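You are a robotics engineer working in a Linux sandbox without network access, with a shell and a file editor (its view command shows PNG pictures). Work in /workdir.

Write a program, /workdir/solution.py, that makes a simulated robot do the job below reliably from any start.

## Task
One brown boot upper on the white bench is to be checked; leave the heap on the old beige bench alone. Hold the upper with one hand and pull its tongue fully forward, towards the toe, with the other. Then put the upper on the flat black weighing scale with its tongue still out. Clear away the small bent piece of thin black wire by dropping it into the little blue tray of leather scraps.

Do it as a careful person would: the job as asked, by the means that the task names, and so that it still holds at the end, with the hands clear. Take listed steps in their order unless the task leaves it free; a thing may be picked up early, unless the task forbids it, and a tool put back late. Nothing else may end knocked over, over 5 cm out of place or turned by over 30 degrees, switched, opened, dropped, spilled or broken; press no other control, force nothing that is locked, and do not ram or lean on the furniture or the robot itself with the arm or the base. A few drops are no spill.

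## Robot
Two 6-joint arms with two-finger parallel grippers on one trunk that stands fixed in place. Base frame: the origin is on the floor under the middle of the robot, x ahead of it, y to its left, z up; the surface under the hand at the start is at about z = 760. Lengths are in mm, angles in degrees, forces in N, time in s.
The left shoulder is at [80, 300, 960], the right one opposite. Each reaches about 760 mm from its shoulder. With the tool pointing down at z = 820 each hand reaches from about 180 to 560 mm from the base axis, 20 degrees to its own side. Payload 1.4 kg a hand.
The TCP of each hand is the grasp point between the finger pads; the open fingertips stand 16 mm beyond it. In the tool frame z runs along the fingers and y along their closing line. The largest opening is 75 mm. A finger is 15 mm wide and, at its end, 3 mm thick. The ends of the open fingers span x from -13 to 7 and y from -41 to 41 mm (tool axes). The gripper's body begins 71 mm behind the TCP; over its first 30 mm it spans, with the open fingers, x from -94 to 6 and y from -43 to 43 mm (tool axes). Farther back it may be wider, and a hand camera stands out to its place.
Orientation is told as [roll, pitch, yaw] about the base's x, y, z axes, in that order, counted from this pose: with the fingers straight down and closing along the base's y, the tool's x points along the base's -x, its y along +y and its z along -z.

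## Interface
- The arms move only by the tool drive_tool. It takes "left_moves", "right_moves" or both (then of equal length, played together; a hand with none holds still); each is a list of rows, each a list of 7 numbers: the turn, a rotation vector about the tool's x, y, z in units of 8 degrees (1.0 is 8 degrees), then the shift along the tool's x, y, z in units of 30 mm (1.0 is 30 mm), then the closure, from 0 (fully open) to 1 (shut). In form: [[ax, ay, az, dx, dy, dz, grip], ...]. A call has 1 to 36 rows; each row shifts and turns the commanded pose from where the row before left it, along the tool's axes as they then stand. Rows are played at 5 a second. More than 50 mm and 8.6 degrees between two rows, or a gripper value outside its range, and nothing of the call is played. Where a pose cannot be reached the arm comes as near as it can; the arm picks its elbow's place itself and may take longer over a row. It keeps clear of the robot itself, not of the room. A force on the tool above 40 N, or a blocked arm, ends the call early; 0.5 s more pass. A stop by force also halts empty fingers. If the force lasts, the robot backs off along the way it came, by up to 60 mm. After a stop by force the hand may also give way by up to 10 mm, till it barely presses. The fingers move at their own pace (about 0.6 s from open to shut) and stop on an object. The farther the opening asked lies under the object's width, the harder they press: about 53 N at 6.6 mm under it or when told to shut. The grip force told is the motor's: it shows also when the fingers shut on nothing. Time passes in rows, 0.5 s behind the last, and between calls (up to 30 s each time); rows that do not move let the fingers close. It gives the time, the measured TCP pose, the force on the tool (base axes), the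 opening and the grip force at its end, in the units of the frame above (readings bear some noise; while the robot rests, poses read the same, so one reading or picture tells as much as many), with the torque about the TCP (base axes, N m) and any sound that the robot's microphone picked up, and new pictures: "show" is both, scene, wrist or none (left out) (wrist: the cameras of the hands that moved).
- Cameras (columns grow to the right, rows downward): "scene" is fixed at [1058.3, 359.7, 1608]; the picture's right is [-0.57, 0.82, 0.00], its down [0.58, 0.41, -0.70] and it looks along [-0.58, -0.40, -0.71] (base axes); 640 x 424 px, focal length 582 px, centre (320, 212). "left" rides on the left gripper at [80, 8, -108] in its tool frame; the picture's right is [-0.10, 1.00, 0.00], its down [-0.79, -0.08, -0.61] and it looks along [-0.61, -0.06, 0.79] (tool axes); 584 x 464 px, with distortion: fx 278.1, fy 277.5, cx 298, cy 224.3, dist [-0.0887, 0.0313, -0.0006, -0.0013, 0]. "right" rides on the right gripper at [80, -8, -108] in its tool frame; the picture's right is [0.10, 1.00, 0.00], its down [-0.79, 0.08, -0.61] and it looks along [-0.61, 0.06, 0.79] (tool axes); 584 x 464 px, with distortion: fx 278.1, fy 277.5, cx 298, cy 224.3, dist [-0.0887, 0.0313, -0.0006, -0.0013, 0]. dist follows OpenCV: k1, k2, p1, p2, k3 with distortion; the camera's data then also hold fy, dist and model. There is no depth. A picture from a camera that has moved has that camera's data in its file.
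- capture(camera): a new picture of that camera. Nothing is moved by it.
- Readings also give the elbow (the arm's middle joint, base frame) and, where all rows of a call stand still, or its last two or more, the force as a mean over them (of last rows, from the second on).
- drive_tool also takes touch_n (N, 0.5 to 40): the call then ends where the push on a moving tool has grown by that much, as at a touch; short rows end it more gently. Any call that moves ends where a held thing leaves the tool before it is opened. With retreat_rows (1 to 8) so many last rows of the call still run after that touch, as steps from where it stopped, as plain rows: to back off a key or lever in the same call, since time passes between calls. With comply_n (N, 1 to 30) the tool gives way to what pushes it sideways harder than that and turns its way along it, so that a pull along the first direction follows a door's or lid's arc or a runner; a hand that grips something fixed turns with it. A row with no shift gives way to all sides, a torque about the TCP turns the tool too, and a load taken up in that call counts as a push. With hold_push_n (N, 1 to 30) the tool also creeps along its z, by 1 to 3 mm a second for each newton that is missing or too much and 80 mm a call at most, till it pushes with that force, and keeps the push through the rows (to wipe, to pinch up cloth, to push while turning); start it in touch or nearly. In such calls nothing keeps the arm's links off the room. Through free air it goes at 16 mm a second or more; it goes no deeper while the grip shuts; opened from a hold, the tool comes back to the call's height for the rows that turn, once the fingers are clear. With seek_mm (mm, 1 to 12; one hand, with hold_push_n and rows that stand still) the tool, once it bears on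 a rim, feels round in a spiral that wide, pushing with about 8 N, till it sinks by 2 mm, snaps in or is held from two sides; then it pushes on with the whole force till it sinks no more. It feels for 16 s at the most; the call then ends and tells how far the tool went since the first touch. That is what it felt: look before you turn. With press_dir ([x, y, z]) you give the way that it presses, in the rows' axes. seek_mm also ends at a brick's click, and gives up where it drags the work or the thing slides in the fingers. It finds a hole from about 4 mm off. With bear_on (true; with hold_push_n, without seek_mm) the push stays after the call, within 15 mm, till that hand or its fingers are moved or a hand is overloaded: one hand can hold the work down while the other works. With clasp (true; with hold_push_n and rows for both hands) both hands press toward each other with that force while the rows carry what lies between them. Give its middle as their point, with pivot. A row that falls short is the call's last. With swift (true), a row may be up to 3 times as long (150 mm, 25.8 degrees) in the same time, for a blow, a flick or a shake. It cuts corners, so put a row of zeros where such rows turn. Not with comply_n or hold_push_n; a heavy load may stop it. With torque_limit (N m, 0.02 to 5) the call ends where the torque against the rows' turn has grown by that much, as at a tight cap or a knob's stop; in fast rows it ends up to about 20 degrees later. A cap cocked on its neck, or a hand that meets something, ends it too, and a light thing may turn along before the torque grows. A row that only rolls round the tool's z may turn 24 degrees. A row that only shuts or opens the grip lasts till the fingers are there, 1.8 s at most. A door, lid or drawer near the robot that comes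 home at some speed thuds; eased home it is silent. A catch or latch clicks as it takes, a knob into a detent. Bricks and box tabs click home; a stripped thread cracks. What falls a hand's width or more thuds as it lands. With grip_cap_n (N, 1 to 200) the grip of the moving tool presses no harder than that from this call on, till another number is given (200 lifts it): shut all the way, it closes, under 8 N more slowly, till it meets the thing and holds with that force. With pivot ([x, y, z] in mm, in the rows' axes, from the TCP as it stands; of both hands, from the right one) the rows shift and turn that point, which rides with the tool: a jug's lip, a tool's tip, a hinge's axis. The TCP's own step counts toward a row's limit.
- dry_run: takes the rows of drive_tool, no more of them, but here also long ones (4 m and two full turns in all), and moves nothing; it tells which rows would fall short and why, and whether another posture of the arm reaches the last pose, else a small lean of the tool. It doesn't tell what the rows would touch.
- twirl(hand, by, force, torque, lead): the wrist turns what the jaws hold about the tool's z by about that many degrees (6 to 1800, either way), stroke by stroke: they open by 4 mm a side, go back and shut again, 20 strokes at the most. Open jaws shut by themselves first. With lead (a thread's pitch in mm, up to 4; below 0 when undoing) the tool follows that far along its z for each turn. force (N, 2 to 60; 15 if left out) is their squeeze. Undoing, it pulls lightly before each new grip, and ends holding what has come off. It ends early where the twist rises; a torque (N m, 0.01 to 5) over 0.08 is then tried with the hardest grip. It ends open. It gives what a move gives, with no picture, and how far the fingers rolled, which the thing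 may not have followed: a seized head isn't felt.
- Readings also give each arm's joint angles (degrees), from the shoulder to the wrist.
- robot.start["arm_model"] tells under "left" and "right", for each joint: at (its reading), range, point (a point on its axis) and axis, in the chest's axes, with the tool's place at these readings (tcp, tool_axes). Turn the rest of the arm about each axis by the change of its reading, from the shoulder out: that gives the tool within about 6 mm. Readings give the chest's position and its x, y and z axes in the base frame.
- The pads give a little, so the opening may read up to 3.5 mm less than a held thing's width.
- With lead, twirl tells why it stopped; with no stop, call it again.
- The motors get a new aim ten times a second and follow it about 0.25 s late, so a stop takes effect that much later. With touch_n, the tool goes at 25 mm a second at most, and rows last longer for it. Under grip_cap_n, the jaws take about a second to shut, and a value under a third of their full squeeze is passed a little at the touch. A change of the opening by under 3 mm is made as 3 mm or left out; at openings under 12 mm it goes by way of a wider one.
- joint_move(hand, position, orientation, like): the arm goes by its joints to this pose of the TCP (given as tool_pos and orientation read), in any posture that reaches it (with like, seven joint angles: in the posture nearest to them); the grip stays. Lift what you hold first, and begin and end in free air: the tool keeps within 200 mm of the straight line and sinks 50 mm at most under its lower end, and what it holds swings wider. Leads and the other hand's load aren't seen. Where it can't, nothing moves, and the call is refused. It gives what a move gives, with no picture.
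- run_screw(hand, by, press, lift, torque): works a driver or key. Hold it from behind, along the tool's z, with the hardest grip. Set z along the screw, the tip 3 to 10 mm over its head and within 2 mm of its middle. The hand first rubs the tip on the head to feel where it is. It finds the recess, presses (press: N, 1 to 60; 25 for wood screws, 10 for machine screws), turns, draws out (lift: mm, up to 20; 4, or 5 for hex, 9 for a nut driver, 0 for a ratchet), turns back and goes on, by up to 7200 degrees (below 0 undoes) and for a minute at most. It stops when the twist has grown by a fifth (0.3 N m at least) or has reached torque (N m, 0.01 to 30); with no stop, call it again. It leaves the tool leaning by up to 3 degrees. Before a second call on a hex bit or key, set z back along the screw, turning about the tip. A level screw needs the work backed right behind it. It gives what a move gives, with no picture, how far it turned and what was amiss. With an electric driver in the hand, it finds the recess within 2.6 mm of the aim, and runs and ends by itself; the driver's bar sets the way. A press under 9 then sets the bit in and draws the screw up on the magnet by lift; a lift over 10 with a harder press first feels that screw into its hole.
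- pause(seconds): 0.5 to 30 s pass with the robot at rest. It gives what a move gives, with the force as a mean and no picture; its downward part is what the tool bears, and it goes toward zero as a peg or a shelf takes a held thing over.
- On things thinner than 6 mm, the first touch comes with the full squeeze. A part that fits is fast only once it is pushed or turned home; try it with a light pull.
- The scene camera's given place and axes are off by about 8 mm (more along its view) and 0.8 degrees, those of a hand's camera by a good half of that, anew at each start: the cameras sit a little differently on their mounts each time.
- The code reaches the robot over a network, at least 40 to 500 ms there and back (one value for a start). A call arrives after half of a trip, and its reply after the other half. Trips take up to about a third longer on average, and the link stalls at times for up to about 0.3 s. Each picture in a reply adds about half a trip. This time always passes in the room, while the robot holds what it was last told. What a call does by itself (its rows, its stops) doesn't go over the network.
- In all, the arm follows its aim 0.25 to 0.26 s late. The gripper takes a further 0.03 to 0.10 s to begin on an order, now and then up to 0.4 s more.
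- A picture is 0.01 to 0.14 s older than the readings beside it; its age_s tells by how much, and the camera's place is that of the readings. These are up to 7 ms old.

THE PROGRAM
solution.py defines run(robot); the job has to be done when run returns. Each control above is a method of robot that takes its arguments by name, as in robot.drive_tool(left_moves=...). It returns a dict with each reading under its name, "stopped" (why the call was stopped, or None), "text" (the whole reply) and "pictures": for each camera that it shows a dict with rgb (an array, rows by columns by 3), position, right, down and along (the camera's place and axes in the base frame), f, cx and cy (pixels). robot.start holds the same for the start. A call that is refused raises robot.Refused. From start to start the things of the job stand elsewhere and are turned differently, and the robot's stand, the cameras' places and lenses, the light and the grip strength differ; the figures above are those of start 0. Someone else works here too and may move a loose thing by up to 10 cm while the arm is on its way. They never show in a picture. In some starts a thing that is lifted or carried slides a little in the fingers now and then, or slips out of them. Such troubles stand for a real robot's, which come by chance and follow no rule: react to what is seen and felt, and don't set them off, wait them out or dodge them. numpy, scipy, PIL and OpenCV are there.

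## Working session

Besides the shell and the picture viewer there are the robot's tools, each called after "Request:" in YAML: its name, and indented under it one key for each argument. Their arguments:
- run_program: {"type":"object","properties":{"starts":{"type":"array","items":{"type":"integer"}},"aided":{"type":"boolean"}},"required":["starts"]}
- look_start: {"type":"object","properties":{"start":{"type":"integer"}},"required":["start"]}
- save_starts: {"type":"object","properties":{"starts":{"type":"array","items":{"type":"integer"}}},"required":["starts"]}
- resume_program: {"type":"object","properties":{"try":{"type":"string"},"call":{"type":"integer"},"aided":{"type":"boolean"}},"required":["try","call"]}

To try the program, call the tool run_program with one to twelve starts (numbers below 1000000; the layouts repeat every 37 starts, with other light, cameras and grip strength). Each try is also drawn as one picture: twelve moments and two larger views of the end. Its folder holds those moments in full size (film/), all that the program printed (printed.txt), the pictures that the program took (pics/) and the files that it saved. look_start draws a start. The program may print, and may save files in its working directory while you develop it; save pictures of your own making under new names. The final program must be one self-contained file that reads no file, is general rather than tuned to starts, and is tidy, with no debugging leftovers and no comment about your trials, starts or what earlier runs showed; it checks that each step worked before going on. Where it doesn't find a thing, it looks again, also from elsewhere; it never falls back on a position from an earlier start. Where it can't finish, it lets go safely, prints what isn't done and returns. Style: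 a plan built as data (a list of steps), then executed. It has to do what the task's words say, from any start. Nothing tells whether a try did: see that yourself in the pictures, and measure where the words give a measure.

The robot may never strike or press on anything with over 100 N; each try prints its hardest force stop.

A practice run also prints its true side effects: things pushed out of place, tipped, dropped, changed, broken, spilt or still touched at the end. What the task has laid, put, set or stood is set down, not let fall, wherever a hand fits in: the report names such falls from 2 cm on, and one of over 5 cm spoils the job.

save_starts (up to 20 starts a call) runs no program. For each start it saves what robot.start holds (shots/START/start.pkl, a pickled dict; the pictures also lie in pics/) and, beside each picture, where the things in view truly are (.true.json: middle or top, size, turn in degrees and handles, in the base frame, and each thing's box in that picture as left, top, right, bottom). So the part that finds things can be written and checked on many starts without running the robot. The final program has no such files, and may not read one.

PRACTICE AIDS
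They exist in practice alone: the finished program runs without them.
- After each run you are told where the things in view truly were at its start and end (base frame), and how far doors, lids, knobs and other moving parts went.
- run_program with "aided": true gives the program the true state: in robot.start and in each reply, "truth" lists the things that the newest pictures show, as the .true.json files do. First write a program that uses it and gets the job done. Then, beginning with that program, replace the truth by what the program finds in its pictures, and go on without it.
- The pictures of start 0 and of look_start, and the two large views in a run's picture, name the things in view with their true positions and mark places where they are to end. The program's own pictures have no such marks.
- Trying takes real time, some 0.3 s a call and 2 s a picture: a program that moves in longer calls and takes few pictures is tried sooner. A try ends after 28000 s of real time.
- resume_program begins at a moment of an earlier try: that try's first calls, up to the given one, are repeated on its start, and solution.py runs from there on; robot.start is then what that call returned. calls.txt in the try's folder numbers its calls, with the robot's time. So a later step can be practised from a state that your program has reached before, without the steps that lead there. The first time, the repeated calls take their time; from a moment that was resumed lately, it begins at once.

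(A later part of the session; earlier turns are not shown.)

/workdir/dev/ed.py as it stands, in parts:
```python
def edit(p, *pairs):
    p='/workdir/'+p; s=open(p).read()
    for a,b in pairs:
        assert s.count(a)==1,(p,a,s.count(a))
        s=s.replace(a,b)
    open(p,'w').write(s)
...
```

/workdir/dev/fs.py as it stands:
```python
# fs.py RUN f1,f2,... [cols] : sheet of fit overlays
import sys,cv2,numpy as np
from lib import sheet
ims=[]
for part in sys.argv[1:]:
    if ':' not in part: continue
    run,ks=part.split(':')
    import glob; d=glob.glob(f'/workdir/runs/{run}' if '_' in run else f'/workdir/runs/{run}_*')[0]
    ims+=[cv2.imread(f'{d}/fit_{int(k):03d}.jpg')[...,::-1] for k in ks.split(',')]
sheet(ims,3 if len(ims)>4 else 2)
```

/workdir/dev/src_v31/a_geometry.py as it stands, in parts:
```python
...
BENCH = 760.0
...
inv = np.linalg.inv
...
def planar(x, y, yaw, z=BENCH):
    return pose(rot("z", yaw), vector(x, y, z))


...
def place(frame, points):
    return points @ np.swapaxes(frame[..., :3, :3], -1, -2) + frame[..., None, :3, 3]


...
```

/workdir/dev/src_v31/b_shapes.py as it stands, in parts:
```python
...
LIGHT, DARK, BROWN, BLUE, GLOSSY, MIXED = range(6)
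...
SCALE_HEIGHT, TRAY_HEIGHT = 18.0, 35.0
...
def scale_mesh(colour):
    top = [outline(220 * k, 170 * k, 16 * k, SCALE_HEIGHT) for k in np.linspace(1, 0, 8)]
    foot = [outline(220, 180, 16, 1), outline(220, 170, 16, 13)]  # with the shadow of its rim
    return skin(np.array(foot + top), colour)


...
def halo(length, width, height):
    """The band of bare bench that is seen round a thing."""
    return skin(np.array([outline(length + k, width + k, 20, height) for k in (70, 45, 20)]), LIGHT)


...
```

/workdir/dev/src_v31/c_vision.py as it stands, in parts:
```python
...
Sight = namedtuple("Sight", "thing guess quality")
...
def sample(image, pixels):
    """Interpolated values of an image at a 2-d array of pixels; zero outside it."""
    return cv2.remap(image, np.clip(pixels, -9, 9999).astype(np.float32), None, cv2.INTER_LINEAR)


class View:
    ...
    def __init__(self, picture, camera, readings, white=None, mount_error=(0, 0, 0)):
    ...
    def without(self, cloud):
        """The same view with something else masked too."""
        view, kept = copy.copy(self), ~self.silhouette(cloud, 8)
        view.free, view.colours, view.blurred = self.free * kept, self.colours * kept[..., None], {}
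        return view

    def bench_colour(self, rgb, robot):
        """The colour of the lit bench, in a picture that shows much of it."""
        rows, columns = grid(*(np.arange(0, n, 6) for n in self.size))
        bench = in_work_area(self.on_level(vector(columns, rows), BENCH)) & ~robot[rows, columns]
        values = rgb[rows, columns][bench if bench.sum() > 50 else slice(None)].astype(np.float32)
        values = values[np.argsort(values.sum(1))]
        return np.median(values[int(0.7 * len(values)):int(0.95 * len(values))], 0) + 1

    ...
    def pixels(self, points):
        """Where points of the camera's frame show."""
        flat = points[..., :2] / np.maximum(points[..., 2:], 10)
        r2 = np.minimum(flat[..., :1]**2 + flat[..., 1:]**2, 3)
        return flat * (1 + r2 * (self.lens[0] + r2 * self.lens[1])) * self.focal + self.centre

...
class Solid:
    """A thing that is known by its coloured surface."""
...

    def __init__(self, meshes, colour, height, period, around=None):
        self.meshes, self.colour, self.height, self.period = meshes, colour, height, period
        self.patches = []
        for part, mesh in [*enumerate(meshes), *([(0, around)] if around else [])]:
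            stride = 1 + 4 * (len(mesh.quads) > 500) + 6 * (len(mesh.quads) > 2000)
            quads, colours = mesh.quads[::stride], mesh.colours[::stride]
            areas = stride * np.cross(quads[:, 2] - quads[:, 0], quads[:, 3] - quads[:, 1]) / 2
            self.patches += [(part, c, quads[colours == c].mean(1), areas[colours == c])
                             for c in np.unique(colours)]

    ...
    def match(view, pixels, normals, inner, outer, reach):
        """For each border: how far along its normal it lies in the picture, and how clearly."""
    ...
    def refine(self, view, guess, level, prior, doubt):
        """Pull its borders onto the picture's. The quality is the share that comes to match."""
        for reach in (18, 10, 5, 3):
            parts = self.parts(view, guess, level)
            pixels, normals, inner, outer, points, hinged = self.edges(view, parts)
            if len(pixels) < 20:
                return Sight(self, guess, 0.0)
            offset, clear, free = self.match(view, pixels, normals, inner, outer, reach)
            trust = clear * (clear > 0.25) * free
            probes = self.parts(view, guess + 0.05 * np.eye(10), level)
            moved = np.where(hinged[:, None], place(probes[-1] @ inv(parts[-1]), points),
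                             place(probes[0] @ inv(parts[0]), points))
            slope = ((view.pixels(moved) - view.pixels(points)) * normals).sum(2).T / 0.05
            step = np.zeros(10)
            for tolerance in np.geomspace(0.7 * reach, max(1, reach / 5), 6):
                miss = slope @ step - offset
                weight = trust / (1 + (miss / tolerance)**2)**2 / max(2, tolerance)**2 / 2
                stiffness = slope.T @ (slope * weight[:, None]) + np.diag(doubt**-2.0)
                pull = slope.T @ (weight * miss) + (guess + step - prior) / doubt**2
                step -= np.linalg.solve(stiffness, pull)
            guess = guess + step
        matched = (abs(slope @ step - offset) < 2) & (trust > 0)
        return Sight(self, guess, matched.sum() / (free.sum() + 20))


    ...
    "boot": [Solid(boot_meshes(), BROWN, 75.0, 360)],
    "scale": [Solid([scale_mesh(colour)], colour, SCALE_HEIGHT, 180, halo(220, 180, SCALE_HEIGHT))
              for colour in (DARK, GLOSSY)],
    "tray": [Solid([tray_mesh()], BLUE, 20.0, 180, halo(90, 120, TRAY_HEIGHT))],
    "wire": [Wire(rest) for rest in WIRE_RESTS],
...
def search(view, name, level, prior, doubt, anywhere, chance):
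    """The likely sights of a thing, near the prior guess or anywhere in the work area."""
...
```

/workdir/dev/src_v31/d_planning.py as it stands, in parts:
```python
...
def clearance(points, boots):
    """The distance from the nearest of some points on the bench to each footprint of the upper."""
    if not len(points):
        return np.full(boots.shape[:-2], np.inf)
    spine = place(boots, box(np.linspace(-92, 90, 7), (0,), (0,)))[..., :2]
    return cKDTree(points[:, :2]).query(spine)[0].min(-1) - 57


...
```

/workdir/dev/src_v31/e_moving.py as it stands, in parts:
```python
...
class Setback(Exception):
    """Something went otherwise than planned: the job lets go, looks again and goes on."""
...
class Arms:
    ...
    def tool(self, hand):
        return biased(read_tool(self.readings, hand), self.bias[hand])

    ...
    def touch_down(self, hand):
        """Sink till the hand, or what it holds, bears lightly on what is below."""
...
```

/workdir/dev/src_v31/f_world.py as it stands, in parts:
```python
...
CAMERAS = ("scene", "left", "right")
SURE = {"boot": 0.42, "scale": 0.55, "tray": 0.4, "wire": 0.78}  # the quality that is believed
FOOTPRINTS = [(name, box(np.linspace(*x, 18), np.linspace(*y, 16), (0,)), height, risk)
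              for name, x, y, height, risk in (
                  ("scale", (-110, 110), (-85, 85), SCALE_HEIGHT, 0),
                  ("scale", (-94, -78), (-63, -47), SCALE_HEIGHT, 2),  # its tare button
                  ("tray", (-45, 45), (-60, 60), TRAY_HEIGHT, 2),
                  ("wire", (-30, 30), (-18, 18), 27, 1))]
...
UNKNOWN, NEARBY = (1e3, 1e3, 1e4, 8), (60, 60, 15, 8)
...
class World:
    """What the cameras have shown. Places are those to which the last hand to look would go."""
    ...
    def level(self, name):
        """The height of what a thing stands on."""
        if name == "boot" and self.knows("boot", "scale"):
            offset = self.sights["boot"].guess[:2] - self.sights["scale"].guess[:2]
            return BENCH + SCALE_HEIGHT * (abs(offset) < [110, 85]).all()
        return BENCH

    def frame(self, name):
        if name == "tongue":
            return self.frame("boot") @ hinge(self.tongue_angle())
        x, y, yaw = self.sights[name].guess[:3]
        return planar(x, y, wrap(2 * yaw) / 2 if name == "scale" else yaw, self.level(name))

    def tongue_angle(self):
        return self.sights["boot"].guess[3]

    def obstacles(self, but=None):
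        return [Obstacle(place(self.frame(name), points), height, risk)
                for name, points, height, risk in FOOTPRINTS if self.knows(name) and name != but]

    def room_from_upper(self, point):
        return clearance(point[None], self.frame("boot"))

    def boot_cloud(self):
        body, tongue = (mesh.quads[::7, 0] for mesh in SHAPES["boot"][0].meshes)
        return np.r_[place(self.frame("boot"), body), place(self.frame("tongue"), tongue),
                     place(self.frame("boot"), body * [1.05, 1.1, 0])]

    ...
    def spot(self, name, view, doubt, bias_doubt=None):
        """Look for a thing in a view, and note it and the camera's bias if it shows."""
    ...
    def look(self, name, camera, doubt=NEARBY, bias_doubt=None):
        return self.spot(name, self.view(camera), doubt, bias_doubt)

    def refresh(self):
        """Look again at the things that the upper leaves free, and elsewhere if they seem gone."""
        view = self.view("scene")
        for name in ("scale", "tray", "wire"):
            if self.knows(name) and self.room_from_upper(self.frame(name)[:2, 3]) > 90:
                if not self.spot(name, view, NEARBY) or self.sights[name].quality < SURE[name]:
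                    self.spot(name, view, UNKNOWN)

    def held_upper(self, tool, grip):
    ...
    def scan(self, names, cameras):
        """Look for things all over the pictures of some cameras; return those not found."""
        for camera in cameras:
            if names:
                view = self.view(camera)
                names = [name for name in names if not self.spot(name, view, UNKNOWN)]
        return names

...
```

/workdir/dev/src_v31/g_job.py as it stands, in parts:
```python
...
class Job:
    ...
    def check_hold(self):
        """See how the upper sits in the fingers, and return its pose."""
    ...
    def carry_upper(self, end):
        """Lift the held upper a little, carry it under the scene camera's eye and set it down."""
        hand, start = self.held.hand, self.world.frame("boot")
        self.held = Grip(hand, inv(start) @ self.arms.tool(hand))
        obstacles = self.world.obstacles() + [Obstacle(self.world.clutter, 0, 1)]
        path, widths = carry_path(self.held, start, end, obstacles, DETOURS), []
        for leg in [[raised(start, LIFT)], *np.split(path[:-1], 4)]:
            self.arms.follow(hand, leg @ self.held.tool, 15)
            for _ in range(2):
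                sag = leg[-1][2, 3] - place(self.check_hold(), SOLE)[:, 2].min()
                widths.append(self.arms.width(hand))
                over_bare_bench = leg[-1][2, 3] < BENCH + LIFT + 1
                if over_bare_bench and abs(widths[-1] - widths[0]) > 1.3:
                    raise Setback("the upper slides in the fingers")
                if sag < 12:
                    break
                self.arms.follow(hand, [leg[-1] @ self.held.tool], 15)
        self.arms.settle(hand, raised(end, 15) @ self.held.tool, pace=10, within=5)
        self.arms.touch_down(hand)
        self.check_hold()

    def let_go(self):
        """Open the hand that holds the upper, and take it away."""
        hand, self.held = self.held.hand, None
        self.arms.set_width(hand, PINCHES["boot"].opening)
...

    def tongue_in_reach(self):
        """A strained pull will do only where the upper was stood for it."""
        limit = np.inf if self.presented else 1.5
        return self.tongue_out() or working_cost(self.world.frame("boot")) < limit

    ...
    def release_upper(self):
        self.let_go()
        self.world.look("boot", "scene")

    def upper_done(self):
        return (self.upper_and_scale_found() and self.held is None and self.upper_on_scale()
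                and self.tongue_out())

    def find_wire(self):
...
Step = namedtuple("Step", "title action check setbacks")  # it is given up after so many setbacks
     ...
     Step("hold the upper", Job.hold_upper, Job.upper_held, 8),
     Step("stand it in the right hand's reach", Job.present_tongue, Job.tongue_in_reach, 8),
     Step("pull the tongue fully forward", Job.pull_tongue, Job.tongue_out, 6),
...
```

```bash
cd /workdir/dev; python - <<'PY'
from ed import edit
edit('src/c_vision.py',
('''    def bench_colour(self, rgb, robot):''',
'''    def shows(self, points):
        """The share of some points that lie in the picture and are not masked."""
        return sample(self.free, self.pixels(place(inv(self.frame), points))[None]).mean()

    def bench_colour(self, rgb, robot):'''),
('''    def __init__(self, meshes, colour, height, period, around=None):
        self.meshes, self.colour, self.height, self.period = meshes, colour, height, period
''','''    def __init__(self, meshes, colour, height, period, around=None, least_shown=0):
        self.meshes, self.colour, self.height, self.period = meshes, colour, height, period
        self.least_shown = least_shown  # so much of its borders counts, even if it is hidden
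'''),
('''        return Sight(self, guess, matched.sum() / (free.sum() + 20))''',
'''        counted = max(free.sum(), self.least_shown * len(free))
        return Sight(self, guess, matched.sum() / (counted + 20))'''),
('''    "scale": [Solid([scale_mesh(colour)], colour, SCALE_HEIGHT, 180, halo(220, 180, SCALE_HEIGHT))
              for colour in (DARK, GLOSSY)],
''','''    # In glare the scale is as pale as a shadow, and only its whole outline tells it from one.
    "scale": [Solid([scale_mesh(colour)], colour, SCALE_HEIGHT, 180, halo(220, 180, SCALE_HEIGHT),
                    least_shown) for colour, least_shown in ((DARK, 0.55), (GLOSSY, 0.85))],
'''))
edit('src/f_world.py',
('"scale": 0.55,','"scale": 0.6,'),
('''                if not self.spot(name, view, NEARBY) or self.sights[name].quality < SURE[name]:
                    self.spot(name, view, UNKNOWN)
''','''                sure = self.spot(name, view, NEARBY) and self.sights[name].quality > SURE[name]
                if not sure and self.in_plain_view(name, view):
                    self.spot(name, view, UNKNOWN)

    def in_plain_view(self, name, view):
        """Whether the scene camera has a thing's place in sight, past the arms and the upper."""
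        footprint = next(points for thing, points, *_ in FOOTPRINTS if thing == name)
        view = view.without(self.boot_cloud() - self.scene_bias[:3])
        return view.shows(place(self.frame(name), footprint) - self.scene_bias[:3]) > 0.8

    def confirm_scale(self):
        """The upper hides the scale that it stands on: if one shows elsewhere, believe that."""
        sight, camera = self.sights["scale"], self.seen_by["scale"]
        self.scan(["scale"], ("left", "scene"))
        if self.room_from_upper(self.frame("scale")[:2, 3]) < 0:
            self.sights["scale"], self.seen_by["scale"] = sight, camera
'''))
edit('src/g_job.py',
('''        self.world.look("boot", "scene")

    def upper_done''','''        self.world.look("boot", "scene")
        self.world.confirm_scale()
        if not self.upper_done():
            raise Setback("the upper is not on the scale with its tongue out")

    def upper_done'''))
PY
cat > x9.py <<'EOF'


# experiment: a false scale at the first weighing
_refresh = World.refresh; _once = []
def _refresh2(self):
    _refresh(self)
    if self.tongue_angle() > 60 and not _once:
        _once.append(1); self.sights["scale"].guess[:3] = 470, -40, 0
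World.refresh = _refresh2
EOF
cd ..; awk 'length>100{print FILENAME": "FNR}' src/*.py; dev/build.sh debug
```

```text
1757 lines
```

Request:
run_program:
  starts: [267,206]
  aided: false

```text
start 267: the program ran to its end; ended at 342 s after 172 calls; force stops 0; side effects: none; picture: runs/035_start267/film.png
truly, at the start (base frame, mm): boot upper middle [568.0, -128.0, 827.0], turned 71.0 degrees; boot tongue middle [570.0, -126.0, 869.0], turned to -0.0 degrees (shut 0.0, open 75.0); kitchen scale pan top [536.0, 160.0, 778.0], turned -90.0 degrees; bent wire tie middle [409.0, -240.0, 774.0], turned 171.0 degrees; scrap tray middle [803.0, -272.0, 777.0], turned 76.0 degrees; strip of arrow stickers middle [263.0, -295.0, 764.0], its own corners [[248.0, -206.0, 760.0], [232.0, -380.0, 760.0], [275.0, -384.0, 771.0], [291.0, -210.0, 771.0]], 89% lying open; count key middle [560.0, 315.0, 816.0], slid to -0.0 (shut 0.0, open 6.0); zero key middle [560.0, 283.0, 816.0], slid to -0.0 (shut 0.0, open 6.0); kitchen scale tare button middle [432.0, 105.0, 779.0], slid to -0.0 (shut 0.0, open 2.0); kitchen scale middle [518.0, 160.0, 769.0], turned -90.0 degrees; long white string middle [369.0, -436.0, 761.0]
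truly, at the end (base frame, mm): boot upper middle [542.0, 129.0, 846.0], turned -17.0 degrees; boot tongue middle [615.0, 106.0, 889.0], turned to 75.0 degrees (shut 0.0, open 75.0); bent wire tie middle [832.0, -279.0, 777.0], turned 174.0 degrees; scrap tray middle [803.0, -272.0, 777.0], turned 76.0 degrees; strip of arrow stickers middle [263.0, -295.0, 764.0], its own corners [[248.0, -206.0, 760.0], [232.0, -380.0, 760.0], [275.0, -384.0, 771.0], [291.0, -210.0, 771.0]], 89% lying open; long white string middle [369.0, -436.0, 761.0]; count key middle [560.0, 315.0, 816.0], slid to -0.0 (shut 0.0, open 6.0); kitchen scale tare button middle [432.0, 105.0, 779.0], slid to 0.1 (shut 0.0, open 2.0); mobile phone middle [344.0, -640.0, 765.0], turned -88.0 degrees; kitchen scale middle [518.0, 160.0, 769.0], turned -90.0 degrees
truly, parts that move: boot tongue turns from 0 (shut) to 75 (open) degrees: -0 at the start, -0 to 75 on the way, 75 at the end; count key slides from 0 (shut) to 6 (open) mm: -0 at the start, -0 to -0 on the way, -0 at the end; zero key slides from 0 (shut) to 6 (open) mm: -0 at the start, -0 to -0 on the way, -0 at the end; kitchen scale tare button slides from 0 (shut) to 2 (open) mm: -0 at the start, -0 to 1.4 on the way, 0.1 at the end
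Setback in 'put the upper on the scale': a move was stopped (stopped in row 5 (left hand): the held thing left the tool; the commanded pose is now the measured one).
All steps are done and checked.

start 206: the program ran to its end; ended at 322 s after 161 calls; force stops 0; side effects: none; picture: runs/035_start206/film.png
truly, at the start (base frame, mm): boot upper middle [610.0, 13.0, 827.0], turned 176.0 degrees; boot tongue middle [608.0, 14.0, 869.0], turned to -0.0 degrees (shut 0.0, open 75.0); kitchen scale pan top [624.0, 210.0, 778.0], turned -90.0 degrees; bent wire tie middle [560.0, -182.0, 774.0], turned -151.0 degrees; scrap tray middle [758.0, -154.0, 777.0], turned 47.0 degrees; strip of arrow stickers middle [363.0, -245.0, 764.0], its own corners [[348.0, -156.0, 760.0], [332.0, -330.0, 760.0], [375.0, -334.0, 771.0], [391.0, -160.0, 771.0]], 89% lying open; kitchen scale tare button middle [520.0, 155.0, 779.0], slid to -0.0 (shut 0.0, open 2.0); long white string middle [469.0, -386.0, 761.0]
truly, at the end (base frame, mm): boot upper middle [629.0, 210.0, 845.0], turned -18.0 degrees; boot tongue middle [701.0, 185.0, 889.0], turned to 75.0 degrees (shut 0.0, open 75.0); kitchen scale pan top [624.0, 210.0, 778.0], turned -90.0 degrees; bent wire tie middle [778.0, -154.0, 777.0], turned 164.0 degrees; scrap tray middle [758.0, -154.0, 777.0], turned 47.0 degrees; strip of arrow stickers middle [363.0, -245.0, 764.0], its own corners [[348.0, -156.0, 760.0], [332.0, -330.0, 760.0], [375.0, -334.0, 771.0], [391.0, -160.0, 771.0]], 89% lying open; long white string middle [469.0, -386.0, 761.0]; kitchen scale tare button middle [520.0, 155.0, 779.0], slid to -0.0 (shut 0.0, open 2.0); mobile phone middle [444.0, -591.0, 765.0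], turned -88.0 degrees; kitchen scale middle [606.0, 210.0, 769.0], turned -90.0 degrees; zero key middle [660.0, 333.0, 816.0], slid to -0.0 (shut 0.0, open 6.0); count key middle [660.0, 365.0, 816.0], slid to -0.0 (shut 0.0, open 6.0)
truly, parts that move: boot tongue turns from 0 (shut) to 75 (open) degrees: -0 at the start, -0 to 75 on the way, 75 at the end; kitchen scale tare button slides from 0 (shut) to 2 (open) mm: -0 at the start, -0 to -0 on the way, -0 at the end; zero key slides from 0 (shut) to 6 (open) mm: -0 at the start, -0 to -0 on the way, -0 at the end; count key slides from 0 (shut) to 6 (open) mm: -0 at the start, -0 to -0 on the way, -0 at the end
All steps are done and checked.
```

```bash
cd /workdir/runs/035_start267; sed -n '/^weigh_upper/,/^pick_wire/p' log.txt | cut -c1-150; grep -n 'scale/' log.txt ../035_start206/log.txt | cut -c1-110; cd ../../dev; grep -c . /dev/null; grep -l 'left the tool' ../runs/0{29,3*}*/printed.txt | wc -l; grep -h 'Setback' ../runs/0{29,3*}*/printed.txt | cut -c1-75 | sort | uniq -c | sort -rn | head -20
```

```text
weigh_upper
  f29 scale/scene q0.14 NO [521 160 -1 0] b[2.4 0.0 -0.0]   
  f30 tray/scene q0.55 [814 -270 -104 -0] b[2.4 0.0 -0.0]   
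  f31 wire/scene q0.99 [411 -251 170 -0] b[2.4 0.0 -0.0]   
carry_upper [539 160 -20]
   c78 t170 n3 l[509 -6 887][13 -57 -43] F[2 -1 -6] w8.4 m36   
  f32 boot/scene q0.74 [543 -80 -40 76] b[2.4 0.5 -1.1] h8  
   c80 t173 n2 l[509 -8 898][14 -56 -43] F[6 -2 -5] w8.4 m34   
  f33 boot/scene q0.72 [544 -80 -40 76] b[2.4 -1.0 -1.4] h20  
   c82 t175 n1 l[512 -13 909][14 -57 -41] F[3 -2 -5] w8.4 m33   
   c83 t177 n8 l[560 62 926][12 -58 -35] F[0 -1 -2] w8.4 m31   
  f34 boot/scene q0.70 [601 -6 -32 75] b[2.4 1.2 -1.0] h48  
   c85 t180 n7 l[586 101 941][15 -61 -35] F[1 -1 -1] w0.0 m31  stopped in row 5 (left hand): the held thing left the tool; the commanded pose is now t
!! Setback a move was stopped (stopped in row 5 (left hand): the held thing left the tool; the commanded pose is now the measured one)
recover
let_go
   c86 t182 n3 l[586 100 941][15 -61 -36] F[-1 -0 1] w39.9 m31 {'grip_cap_n': 200}  
   c87 t184 n9 l[497 131 989][11 -53 -32] F[1 2 -4] w39.9 m38   
   c88 t188 n16 l[282 339 1019][-2 -12 1] F[5 -1 4] w39.9 m14   
   c89 t189 n1 l[277 339 1013][-2 -11 0] F[4 2 4] w39.9 m14   
  f35 boot/scene q0.51 [605 52 -32 77] b[2.4 0.0 -0.0]   
  f36 tray/scene q0.56 [814 -270 76 -0] b[2.4 0.0 -0.0]   
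  f37 wire/scene q0.98 [411 -251 170 0] b[2.4 0.0 -0.0]   
hold_upper
take_upper left [-72 32 115] z[0.84 0.13 -0.52]
   c91 t201 n16 l[476 158 982][8 -54 -34] F[1 0 2] w39.9 m46   
   c92 t202 n1 l[475 155 976][8 -54 -34] F[3 -0 4] w39.9 m46   
   c93 t203 n3 l[475 155 976][8 -54 -34] F[-0 1 1] w39.9 m46 {'grip_cap_n': 200}  
  f38 boot/left q0.68 [597 17 -30 77] b[-32.5 -8.5 2.1]   
  f39 boot/scene q0.57 [605 52 -32 77] b[2.4 0.0 -0.0]   
   c96 t208 n5 l[490 105 945][25 -54 -46] F[-3 4 1] w39.9 m47   
  f40 boot/left q0.59 [597 21 -30 75] b[-27.1 -9.3 1.7]   
   c98 t212 n6 l[548 84 901][26 -53 -47] F[-6 3 1] w39.9 m37   
   c99 t213 n1 l[553 83 904][26 -54 -47] F[-5 3 0] w39.9 m36   
   c100 t214 n1 l[554 84 905][26 -54 -47] F[4 -3 1] w39.9 m36   
   c101 t214 n1 l[551 85 902][26 -53 -46] F[-3 0 1] w39.9 m36   
  f41 boot/left q0.45 [599 31 -29 75] b[-24.3 -7.8 2.1]   
   c103 t218 n1 l[551 97 893][25 -54 -45] F[2 -2 0] w39.9 m38   
   c104 t219 n1 l[551 96 893][24 -54 -44] F[2 -2 -2] w39.9 m38   
   c105 t220 n1 l[552 94 896][24 -54 -45] F[-1 0 -1] w39.9 m38   
  f42 boot/left q0.43 [600 31 -29 78] b[-26.4 -7.3 2.6]   
shut_on boot left
   c107 t224 n3 l[553 94 898][25 -55 -45] F[1 -1 -0] w8.8 m38 {'grip_cap_n': 200}  
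  f43 boot/scene q0.68 [600 28 -33 78] b[2.4 -4.0 0.7] h-3  
weigh_upper
  f44 tray/scene q0.55 [806 -305 76 -0] b[2.4 0.0 -0.0]   
  f45 wire/scene q0.99 [403 -285 170 0] b[2.4 0.0 -0.0]   
carry_upper [531 125 -20]
   c110 t230 n3 l[544 99 907][23 -52 -43] F[-1 1 -5] w8.8 m36   
  f46 boot/scene q0.65 [586 26 -35 78] b[2.4 -4.9 -1.6] h9  
   c112 t233 n2 l[554 108 925][19 -55 -39] F[-2 0 -4] w8.8 m36   
  f47 boot/scene q0.63 [596 35 -35 78] b[2.4 -1.2 -0.8] h27  
   c114 t236 n5 l[538 148 950][18 -58 -34] F[7 -5 -3] w8.8 m42   
  f48 boot/scene q0.64 [587 81 -30 78] b[2.4 1.0 0.8] h52  
   c116 t239 n4 l[514 173 946][18 -57 -31] F[5 -2 -1] w8.8 m48   
  f49 boot/scene q0.65 [565 109 -27 78] b[2.4 0.4 0.2] h48  
   c118 t242 n4 l[496 185 947][18 -57 -27] F[4 -1 -2] w8.8 m50   
  f50 boot/scene q0.61 [550 129 -23 78] b[2.4 0.5 0.8] h49  
   c120 t245 n4 l[476 177 946][19 -58 -25] F[4 -0 -2] w8.8 m47   
  f51 boot/scene q0.60 [533 125 -19 78] b[2.4 0.1 0.4] h48  
   c122 t247 n2 l[473 178 940][19 -58 -25] F[-0 0 0] w8.8 m45   
   c123 t248 n1 l[473 178 928][19 -57 -26] F[1 -1 1] w8.8 m44   
   c124 t250 n8 l[475 178 905][19 -57 -25] F[1 -1 0] w8.8 m42 {'hold_push_n': 3}  
   c125 t252 n8 l[481 178 898][19 -59 -25] F[-2 -1 2] w8.8 m41 {'hold_push_n': 3}  
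   c126 t254 n8 l[484 177 895][19 -60 -25] F[-1 -1 3] w8.8 m40 {'hold_push_n': 3}  
  f52 boot/scene q0.63 [543 123 -19 78] b[2.4 1.3 2.3] h-3  
release_upper
let_go
   c128 t258 n3 l[484 176 895][19 -60 -25] F[-0 -1 0] w39.9 m40 {'grip_cap_n': 200}  
   c129 t261 n11 l[391 192 994][15 -52 -21] F[0 2 -5] w39.9 m45   
   c130 t263 n8 l[279 338 1040][8 -13 -1] F[1 -2 -1] w39.9 m11   
   c131 t264 n1 l[279 341 1038][7 -13 -1] F[-0 -2 -0] w39.9 m11   
  f53 boot/scene q0.71 [538 93 -19 74] b[2.4 0.0 -0.0]   
  f54 scale/left q0.48 NO [497 126 0 0] b[-26.0 -7.1 2.6]   
  f55 scale/scene q0.29 NO [568 85 -10 0] b[2.4 0.0 -0.0]   
pick_wire
log.txt:3:  f1 scale/scene q0.69 [527 181 0 0] b[2.4 0.0 -0.0]   
log.txt:10:  f4 scale/scene q0.58 [522 181 -0 0] b[2.4 0.0 -0.0]   
log.txt:92:  f29 scale/scene q0.14 NO [521 160 -1 0] b[2.4 0.0 -0.0]   
log.txt:164:  f54 scale/left q0.48 NO [497 126 0 0] b[-26.0 -7.1 2.6]   
log.txt:165:  f55 scale/scene q0.29 NO [568 85 -10 0] b[2.4 0.0 -0.0]   
../035_start206/log.txt:3:  f1 scale/scene q0.69 [604 213 179 0] b[-1.4 0.0 -0.0]   
../035_start206/log.txt:10:  f4 scale/scene q0.70 [604 213 179 0] b[-1.4 0.0 -0.0]   
../035_start206/log.txt:116:  f35 scale/scene q0.73 [611 206 179 0] b[-1.4 0.0 -0.0]   
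../035_start206/log.txt:143:  f45 scale/left q0.34 NO [613 199 186 0] b[7.6 0.6 -5.1]   
../035_start206/log.txt:144:  f46 scale/scene q0.44 NO [589 235 87 -0] b[-1.4 0.0 -0.0]   
0
3
     10 Setback in 'pick up the wire': the right hand does not see the wire where i
      8 Setback in 'put the upper on the scale': the left hand did not get to its p
      5 Setback in 'bring the upper within the left hand's reach': the right hand d
      3 Setback in 'bring the upper within the left hand's reach': the upper slides
      2 Setback in 'put the upper on the scale': a move was stopped (stopped in row
      2 Setback in 'pick up the wire': the wire is out of reach.
      2 Setback in 'hold the upper': the left hand does not see the boot where it w
      2 Setback in 'find the wire and the tray': the check fails.
      2 Setback in 'bring the upper within the left hand's reach': the boot is no l
      1 Setback in setting the upper down: a move was stopped (stopped in row 6 (le
      1 Setback in 'stand it in the right hand's reach': the upper slides in the fi
      1 Setback in 'stand it in the right hand's reach': the check fails.
      1 Setback in 'pick up the wire': the right hand missed the wire.
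      1 Setback in 'drop the wire into the tray': the wire slipped out.
```

```bash
cd /workdir/dev; python - <<'PY'
import glob,re,numpy as np
out={'bench':[], 'scale':[]}
for d in sorted(glob.glob('../runs/029*')+glob.glob('../runs/03[0145]*')):
    L=open(d+'/log.txt').read().split('\n'); step=None; last=None; prev=''
    for i,l in enumerate(L):
        if re.match(r'(weigh_upper|present_tongue|fetch_upper|pick_wire|recover)',l): step=l.split()[0]
        m=re.search(r'boot/scene q(\S+)( NO)? \[(.*?)\] b\[(.*?)\] h(-?\d+)',l)
        if m and 'hold_push' in prev and step in('weigh_upper','present_tongue','fetch_upper'):
            out['scale' if step=='weigh_upper' else 'bench'].append((int(m.group(5)),np.hypot(*np.array(m.group(4).split(),float)[1:]).round(),d[-12:]))
        prev=l
for k,v in out.items():
    h=np.array([a[0] for a in v]); print(k,len(h),np.percentile(h,[0,5,25,50,75,95,100]),'lean',np.percentile([a[1] for a in v],[50,90,100])); v.sort(); print(v[:4],v[-5:])
PY
sed -n '/^weigh_upper/,/^release/p' ../runs/034_start267/log.txt | tail -9 | cut -c1-120; python fs.py 035_start267:35,38,43,52
```

```text
bench 45 [-16.   -1.8   1.    2.    8.   13.6  20. ] lean [1. 1. 4.]
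[(-16, np.float64(4.0), '030_start192'), (-9, np.float64(0.0), '030_start192'), (-2, np.float64(1.0), '031_start205'), (-1, np.float64(0.0), '031_start210')] [(12, np.float64(1.0), '029_start191'), (12, np.float64(2.0), '030_start195'), (14, np.float64(0.0), '035_start267'), (14, np.float64(1.0), '030_start192'), (20, np.float64(1.0), '034_start267')]
scale 34 [-3.   11.65 16.   18.   20.   23.   27.  ] lean [2. 3. 3.]
[(-3, np.float64(3.0), '035_start267'), (11, np.float64(2.0), '029_start191'), (12, np.float64(2.0), '030_start194'), (13, np.float64(2.0), '029_start217')] [(22, np.float64(1.0), '031_start211'), (22, np.float64(2.0), '031_start205'), (23, np.float64(1.0), '030_start197'), (23, np.float64(3.0), '029_start208'), (27, np.float64(1.0), '031_start212')]
  f40 boot/scene q0.60 [486 -89 -16 74] b[2.4 -0.0 -0.9] h47  
   c96 t163 n4 l[397 -14 902][15 -60 -17] F[1 2 -4] w8.4 m41   
  f41 boot/scene q0.51 [458 -78 -9 74] b[2.4 -1.1 -0.5] h43  
   c98 t166 n2 l[402 -23 906][12 -61 -14] F[2 -2 -1] w8.4 m41   
   c99 t167 n2 l[402 -24 894][12 -61 -15] F[1 0 0] w8.4 m41   
   c100 t169 n8 l[403 -26 880][12 -61 -15] F[-1 2 3] w8.4 m41 {'hold_push_n': 3}  
   c101 t171 n8 l[403 -27 880][13 -61 -15] F[-2 2 4] w8.4 m41 {'hold_push_n': 3}  
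  f42 boot/scene q0.63 [464 -92 -8 74] b[2.4 1.1 0.4] h21  
release_upper
```

View /workdir/viz/a.png

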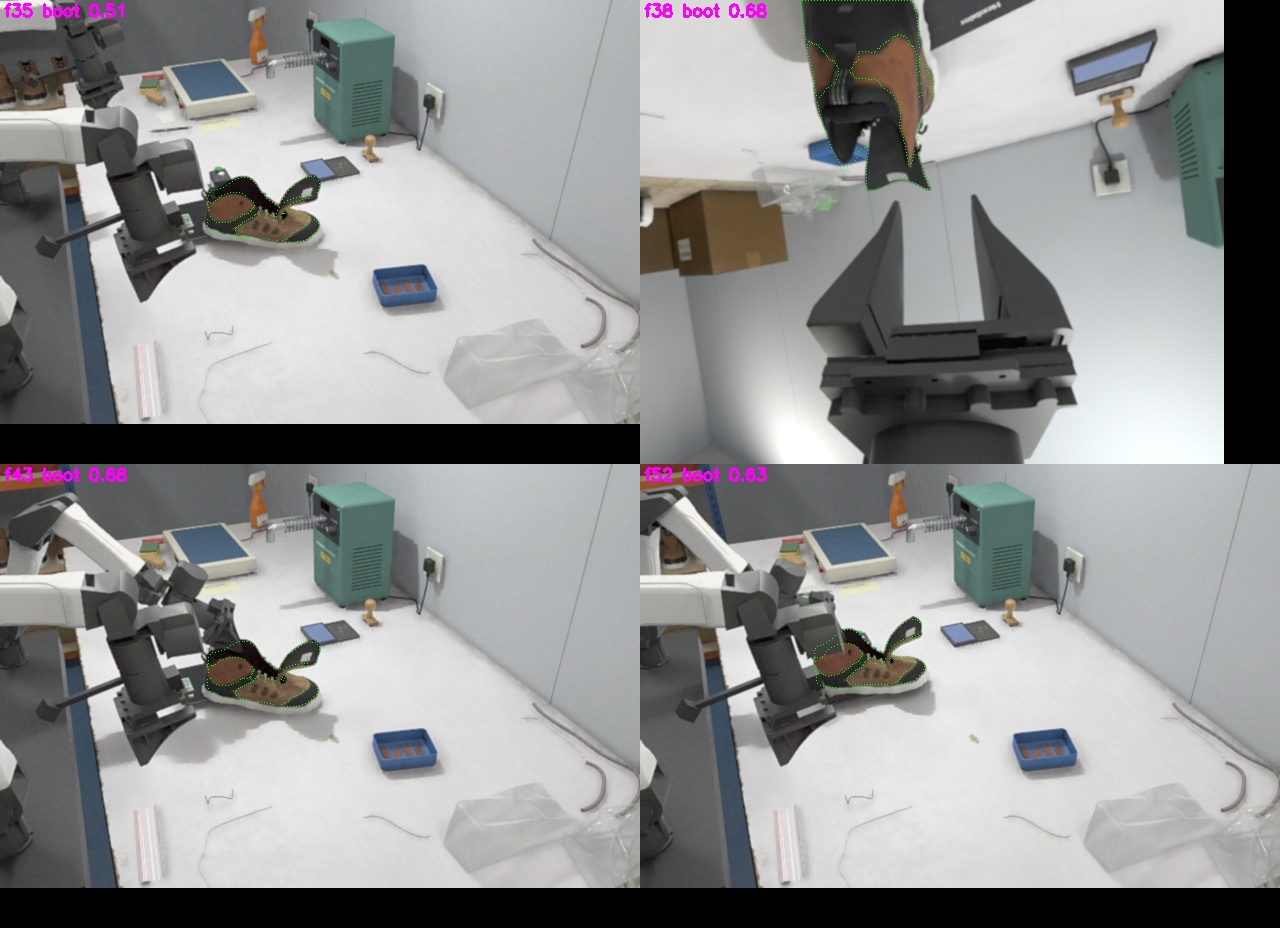

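```bash
cd /workdir/dev; python - <<'PY'
from ed import edit
edit('src/f_world.py',
('''    def obstacles(self, but=None):''',
'''    def footprint(self, name):
        points = next(points for thing, points, *_ in FOOTPRINTS if thing == name)
        return place(self.frame(name), points)

    def obstacles(self, but=None):'''),
('''    def boot_cloud(self):''',
'''    def upper_leans_on_scale(self):
        overlap = -clearance(self.footprint("scale"), self.frame("boot"))
        return overlap > 15 and self.level("boot") == BENCH

    def boot_cloud(self):'''),
('''        footprint = next(points for thing, points, *_ in FOOTPRINTS if thing == name)
''',''),
('view.shows(place(self.frame(name), footprint) - self.scene_bias[:3])','view.shows(self.footprint(name) - self.scene_bias[:3])'))
edit('src/g_job.py',
('''        self.arms.touch_down(hand)
        self.check_hold()

    def let_go''','''        self.arms.touch_down(hand)
        # Where the upper rests tells the hand's true height.
        self.arms.bias[hand][2] += (end @ self.held.tool - self.arms.tool(hand))[2, 3]
        self.check_hold()

    def let_go'''),
('''    def tongue_in_reach(self):
        """A strained pull will do only where the upper was stood for it."""
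''','''    def upper_stands_ready(self):
        """It has to stand flat. A strained pull will do only where it was stood for the pull."""
        if self.world.upper_leans_on_scale():
            return False
'''),
('''Step("stand it in the right hand's reach", Job.present_tongue, Job.tongue_in_reach, 8)''',
 '''Step("stand it flat in the right hand's reach", Job.present_tongue, Job.upper_stands_ready, 8)'''))
PY
cat > x9.py <<'EOF'


# experiment: a false scale at the first weighing, a leaning set-down at the second
_carry = Job.carry_upper; _refresh = World.refresh; _n = []
def _refresh2(self):
    _refresh(self)
    if self.tongue_angle() > 60:
        _n.append(1)
        if len(_n) == 1: self.sights["scale"].guess[:3] = 470, -40, 0
World.refresh = _refresh2
def _carry2(self, end):
    if len(_n) == 2:
        _n.append(1); _carry(self, end @ planar(85, -85, -12, 0)); raise Setback("planted")
    _carry(self, end)
Job.carry_upper = _carry2
EOF
cd ..; awk 'length>100{print FILENAME": "FNR}' src/*.py; dev/build.sh debug x9.py
```

```text
1783 lines
```

Request:
run_program:
  starts: [267,215]
  aided: false

```text
start 267: the program ran to its end; ended at 261 s after 152 calls; force stops 0; side effects: none; picture: runs/036_start267/film.png
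truly, at the start (base frame, mm): boot upper middle [568.0, -128.0, 827.0], turned 71.0 degrees; boot tongue middle [570.0, -126.0, 869.0], turned to -0.0 degrees (shut 0.0, open 75.0); kitchen scale pan top [536.0, 160.0, 778.0], turned -90.0 degrees; bent wire tie middle [409.0, -240.0, 774.0], turned 171.0 degrees; scrap tray middle [803.0, -272.0, 777.0], turned 76.0 degrees; strip of arrow stickers middle [263.0, -295.0, 764.0], its own corners [[248.0, -206.0, 760.0], [232.0, -380.0, 760.0], [275.0, -384.0, 771.0], [291.0, -210.0, 771.0]], 89% lying open; count key middle [560.0, 315.0, 816.0], slid to -0.0 (shut 0.0, open 6.0); zero key middle [560.0, 283.0, 816.0], slid to -0.0 (shut 0.0, open 6.0); kitchen scale tare button middle [432.0, 105.0, 779.0], slid to -0.0 (shut 0.0, open 2.0); kitchen scale middle [518.0, 160.0, 769.0], turned -90.0 degrees; long white string middle [369.0, -436.0, 761.0]
truly, at the end (base frame, mm): boot upper middle [501.0, -13.0, 827.0], turned -23.0 degrees; boot tongue middle [571.0, -43.0, 871.0], turned to 75.0 degrees (shut 0.0, open 75.0); kitchen scale pan top [536.0, 160.0, 778.0], turned -90.0 degrees; bent wire tie middle [823.0, -282.0, 777.0], turned 148.0 degrees; scrap tray middle [803.0, -272.0, 777.0], turned 76.0 degrees; strip of arrow stickers middle [263.0, -295.0, 764.0], its own corners [[248.0, -206.0, 760.0], [232.0, -380.0, 760.0], [275.0, -384.0, 771.0], [291.0, -210.0, 771.0]], 89% lying open; long white string middle [369.0, -436.0, 761.0]; count key middle [560.0, 315.0, 816.0], slid to -0.0 (shut 0.0, open 6.0); zero key middle [560.0, 283.0, 816.0], slid to -0.0 (shut 0.0, open 6.0); kitchen scale tare button middle [432.0, 105.0, 779.0], slid to -0.0 (shut 0.0, open 2.0); kitchen scale middle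 [518.0, 160.0, 769.0], turned -90.0 degrees; mobile phone middle [344.0, -640.0, 765.0], turned -88.0 degrees
truly, parts that move: boot tongue turns from 0 (shut) to 75 (open) degrees: -0 at the start, -0 to 75 on the way, 75 at the end; count key slides from 0 (shut) to 6 (open) mm: -0 at the start, -0 to -0 on the way, -0 at the end; zero key slides from 0 (shut) to 6 (open) mm: -0 at the start, -0 to -0 on the way, -0 at the end; kitchen scale tare button slides from 0 (shut) to 2 (open) mm: -0 at the start, -0 to -0 on the way, -0 at the end
All steps are done and checked.

start 215: the program ran to its end; ended at 507 s after 255 calls; force stops 0; side effects: none; picture: runs/036_start215/film.png
truly, at the start (base frame, mm): boot upper middle [594.0, -4.0, 827.0], turned -2.0 degrees; boot tongue middle [596.0, -5.0, 869.0], turned to -0.0 degrees (shut 0.0, open 75.0); kitchen scale pan top [541.0, 210.0, 778.0], turned -90.0 degrees; bent wire tie middle [512.0, -182.0, 774.0], turned 116.0 degrees; scrap tray middle [639.0, -183.0, 777.0], turned 162.0 degrees; strip of arrow stickers middle [263.0, -245.0, 764.0], its own corners [[248.0, -156.0, 760.0], [232.0, -330.0, 760.0], [275.0, -334.0, 771.0], [291.0, -160.0, 771.0]], 89% lying open; kitchen scale tare button middle [437.0, 155.0, 779.0], slid to -0.0 (shut 0.0, open 2.0); zero key middle [560.0, 333.0, 816.0], slid to -0.0 (shut 0.0, open 6.0); count key middle [560.0, 365.0, 816.0], slid to -0.0 (shut 0.0, open 6.0); kitchen scale middle [523.0, 210.0, 769.0], turned -90.0 degrees; long white string middle [369.0, -386.0, 761.0]
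truly, at the end (base frame, mm): boot upper middle [551.0, 213.0, 845.0], turned -22.0 degrees; boot tongue middle [622.0, 183.0, 889.0], turned to 75.0 degrees (shut 0.0, open 75.0); kitchen scale pan top [541.0, 210.0, 778.0], turned -90.0 degrees; bent wire tie middle [660.0, -188.0, 777.0], turned -161.0 degrees; scrap tray middle [640.0, -184.0, 777.0], turned 161.0 degrees; strip of arrow stickers middle [263.0, -245.0, 764.0], its own corners [[248.0, -156.0, 760.0], [232.0, -330.0, 760.0], [275.0, -334.0, 771.0], [291.0, -160.0, 771.0]], 89% lying open; long white string middle [369.0, -386.0, 761.0]; kitchen scale tare button middle [437.0, 155.0, 779.0], slid to -0.0 (shut 0.0, open 2.0); zero key middle [560.0, 333.0, 816.0], slid to -0.0 (shut 0.0, open 6.0); count key middle [560.0, 365.0, 816.0], slid to -0.0 (shut 0.0, open 6.0); mobile phone middle [344.0, -590.0, 765.0], turned -88.0 degrees; kitchen scale middle [523.0, 210.0, 769.0], turned -90.0 degrees; leather offcut middle [620.0, -216.0, 765.0], turned 169.0 degrees; boot upper middle [359.0, -777.0, 915.0], turned -50.0 degrees
truly, parts that move: boot tongue turns from 0 (shut) to 75 (open) degrees: -0 at the start, -0 to 75 on the way, 75 at the end; kitchen scale tare button slides from 0 (shut) to 2 (open) mm: -0 at the start, -0 to -0 on the way, -0 at the end; zero key slides from 0 (shut) to 6 (open) mm: -0 at the start, -0 to -0 on the way, -0 at the end; count key slides from 0 (shut) to 6 (open) mm: -0 at the start, -0 to -0 on the way, -0 at the end
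Setback in 'leave it there with its tongue out': the upper is not on the scale with its tongue out.
Setback in 'put the upper on the scale': planted.
All steps are done and checked.
```

```bash
cd /workdir/runs; for r in 036_start267 036_start215; do sed -n '/^weigh_upper/,/^pick_wire/p' $r/log.txt | grep -E 'scale/|^[a-z!]' | cut -c1-100 | tr '\n' ';'; echo; echo; done; cd ../dev; k=$(grep -E 'scale/' ../runs/036_start267/log.txt | tail -2 | sed 's/ *f\([0-9]*\) .*/\1/' | paste -sd,); python fs.py 036_start267:$k
```

```text
weigh_upper;  f31 scale/scene q0.15 NO [520 158 -180 0] b[2.2 0.0 -0.0]   ;carry_upper [488 -40 -20];release_upper;let_go;  f43 scale/left q0.57 NO [514 171 -2 -0] b[-7.0 0.2 -0.7]   ;  f44 scale/scene q0.22 NO [502 287 -97 0] b[2.2 0.0 -0.0]   ;pick_wire;

weigh_upper;  f25 scale/scene q0.70 [533 224 -0 0] b[-0.8 -0.0 -0.0]   ;carry_upper [488 -40 -20];release_upper;let_go;  f36 scale/left q0.81 [518 195 182 0] b[8.8 -1.5 -2.8]   ;!! Setback the upper is not on the scale with its tongue out;recover;hold_upper;take_upper left [-72 32 115] z[0.84 0.13 -0.52];shut_on boot left;weigh_upper;  f59 scale/scene q0.72 [534 223 180 0] b[-0.8 -0.0 0.0]   ;carry_upper [603 114 -32];!! Setback planted;recover;let_go;hold_upper;take_upper left [-72 32 115] z[0.84 0.13 -0.52];shut_on boot left;present_tongue;carry_upper [460 0 -20];weigh_upper;  f84 scale/scene q0.73 [534 204 180 0] b[-0.8 -0.0 0.0]   ;carry_upper [552 204 -20];release_upper;let_go;  f96 scale/left q0.47 NO [540 146 -173 0] b[14.4 -8.8 -3.1]   ;  f97 scale/scene q0.11 NO [642 277 3 0] b[-0.8 -0.0 0.0]   ;pick_wire;
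```

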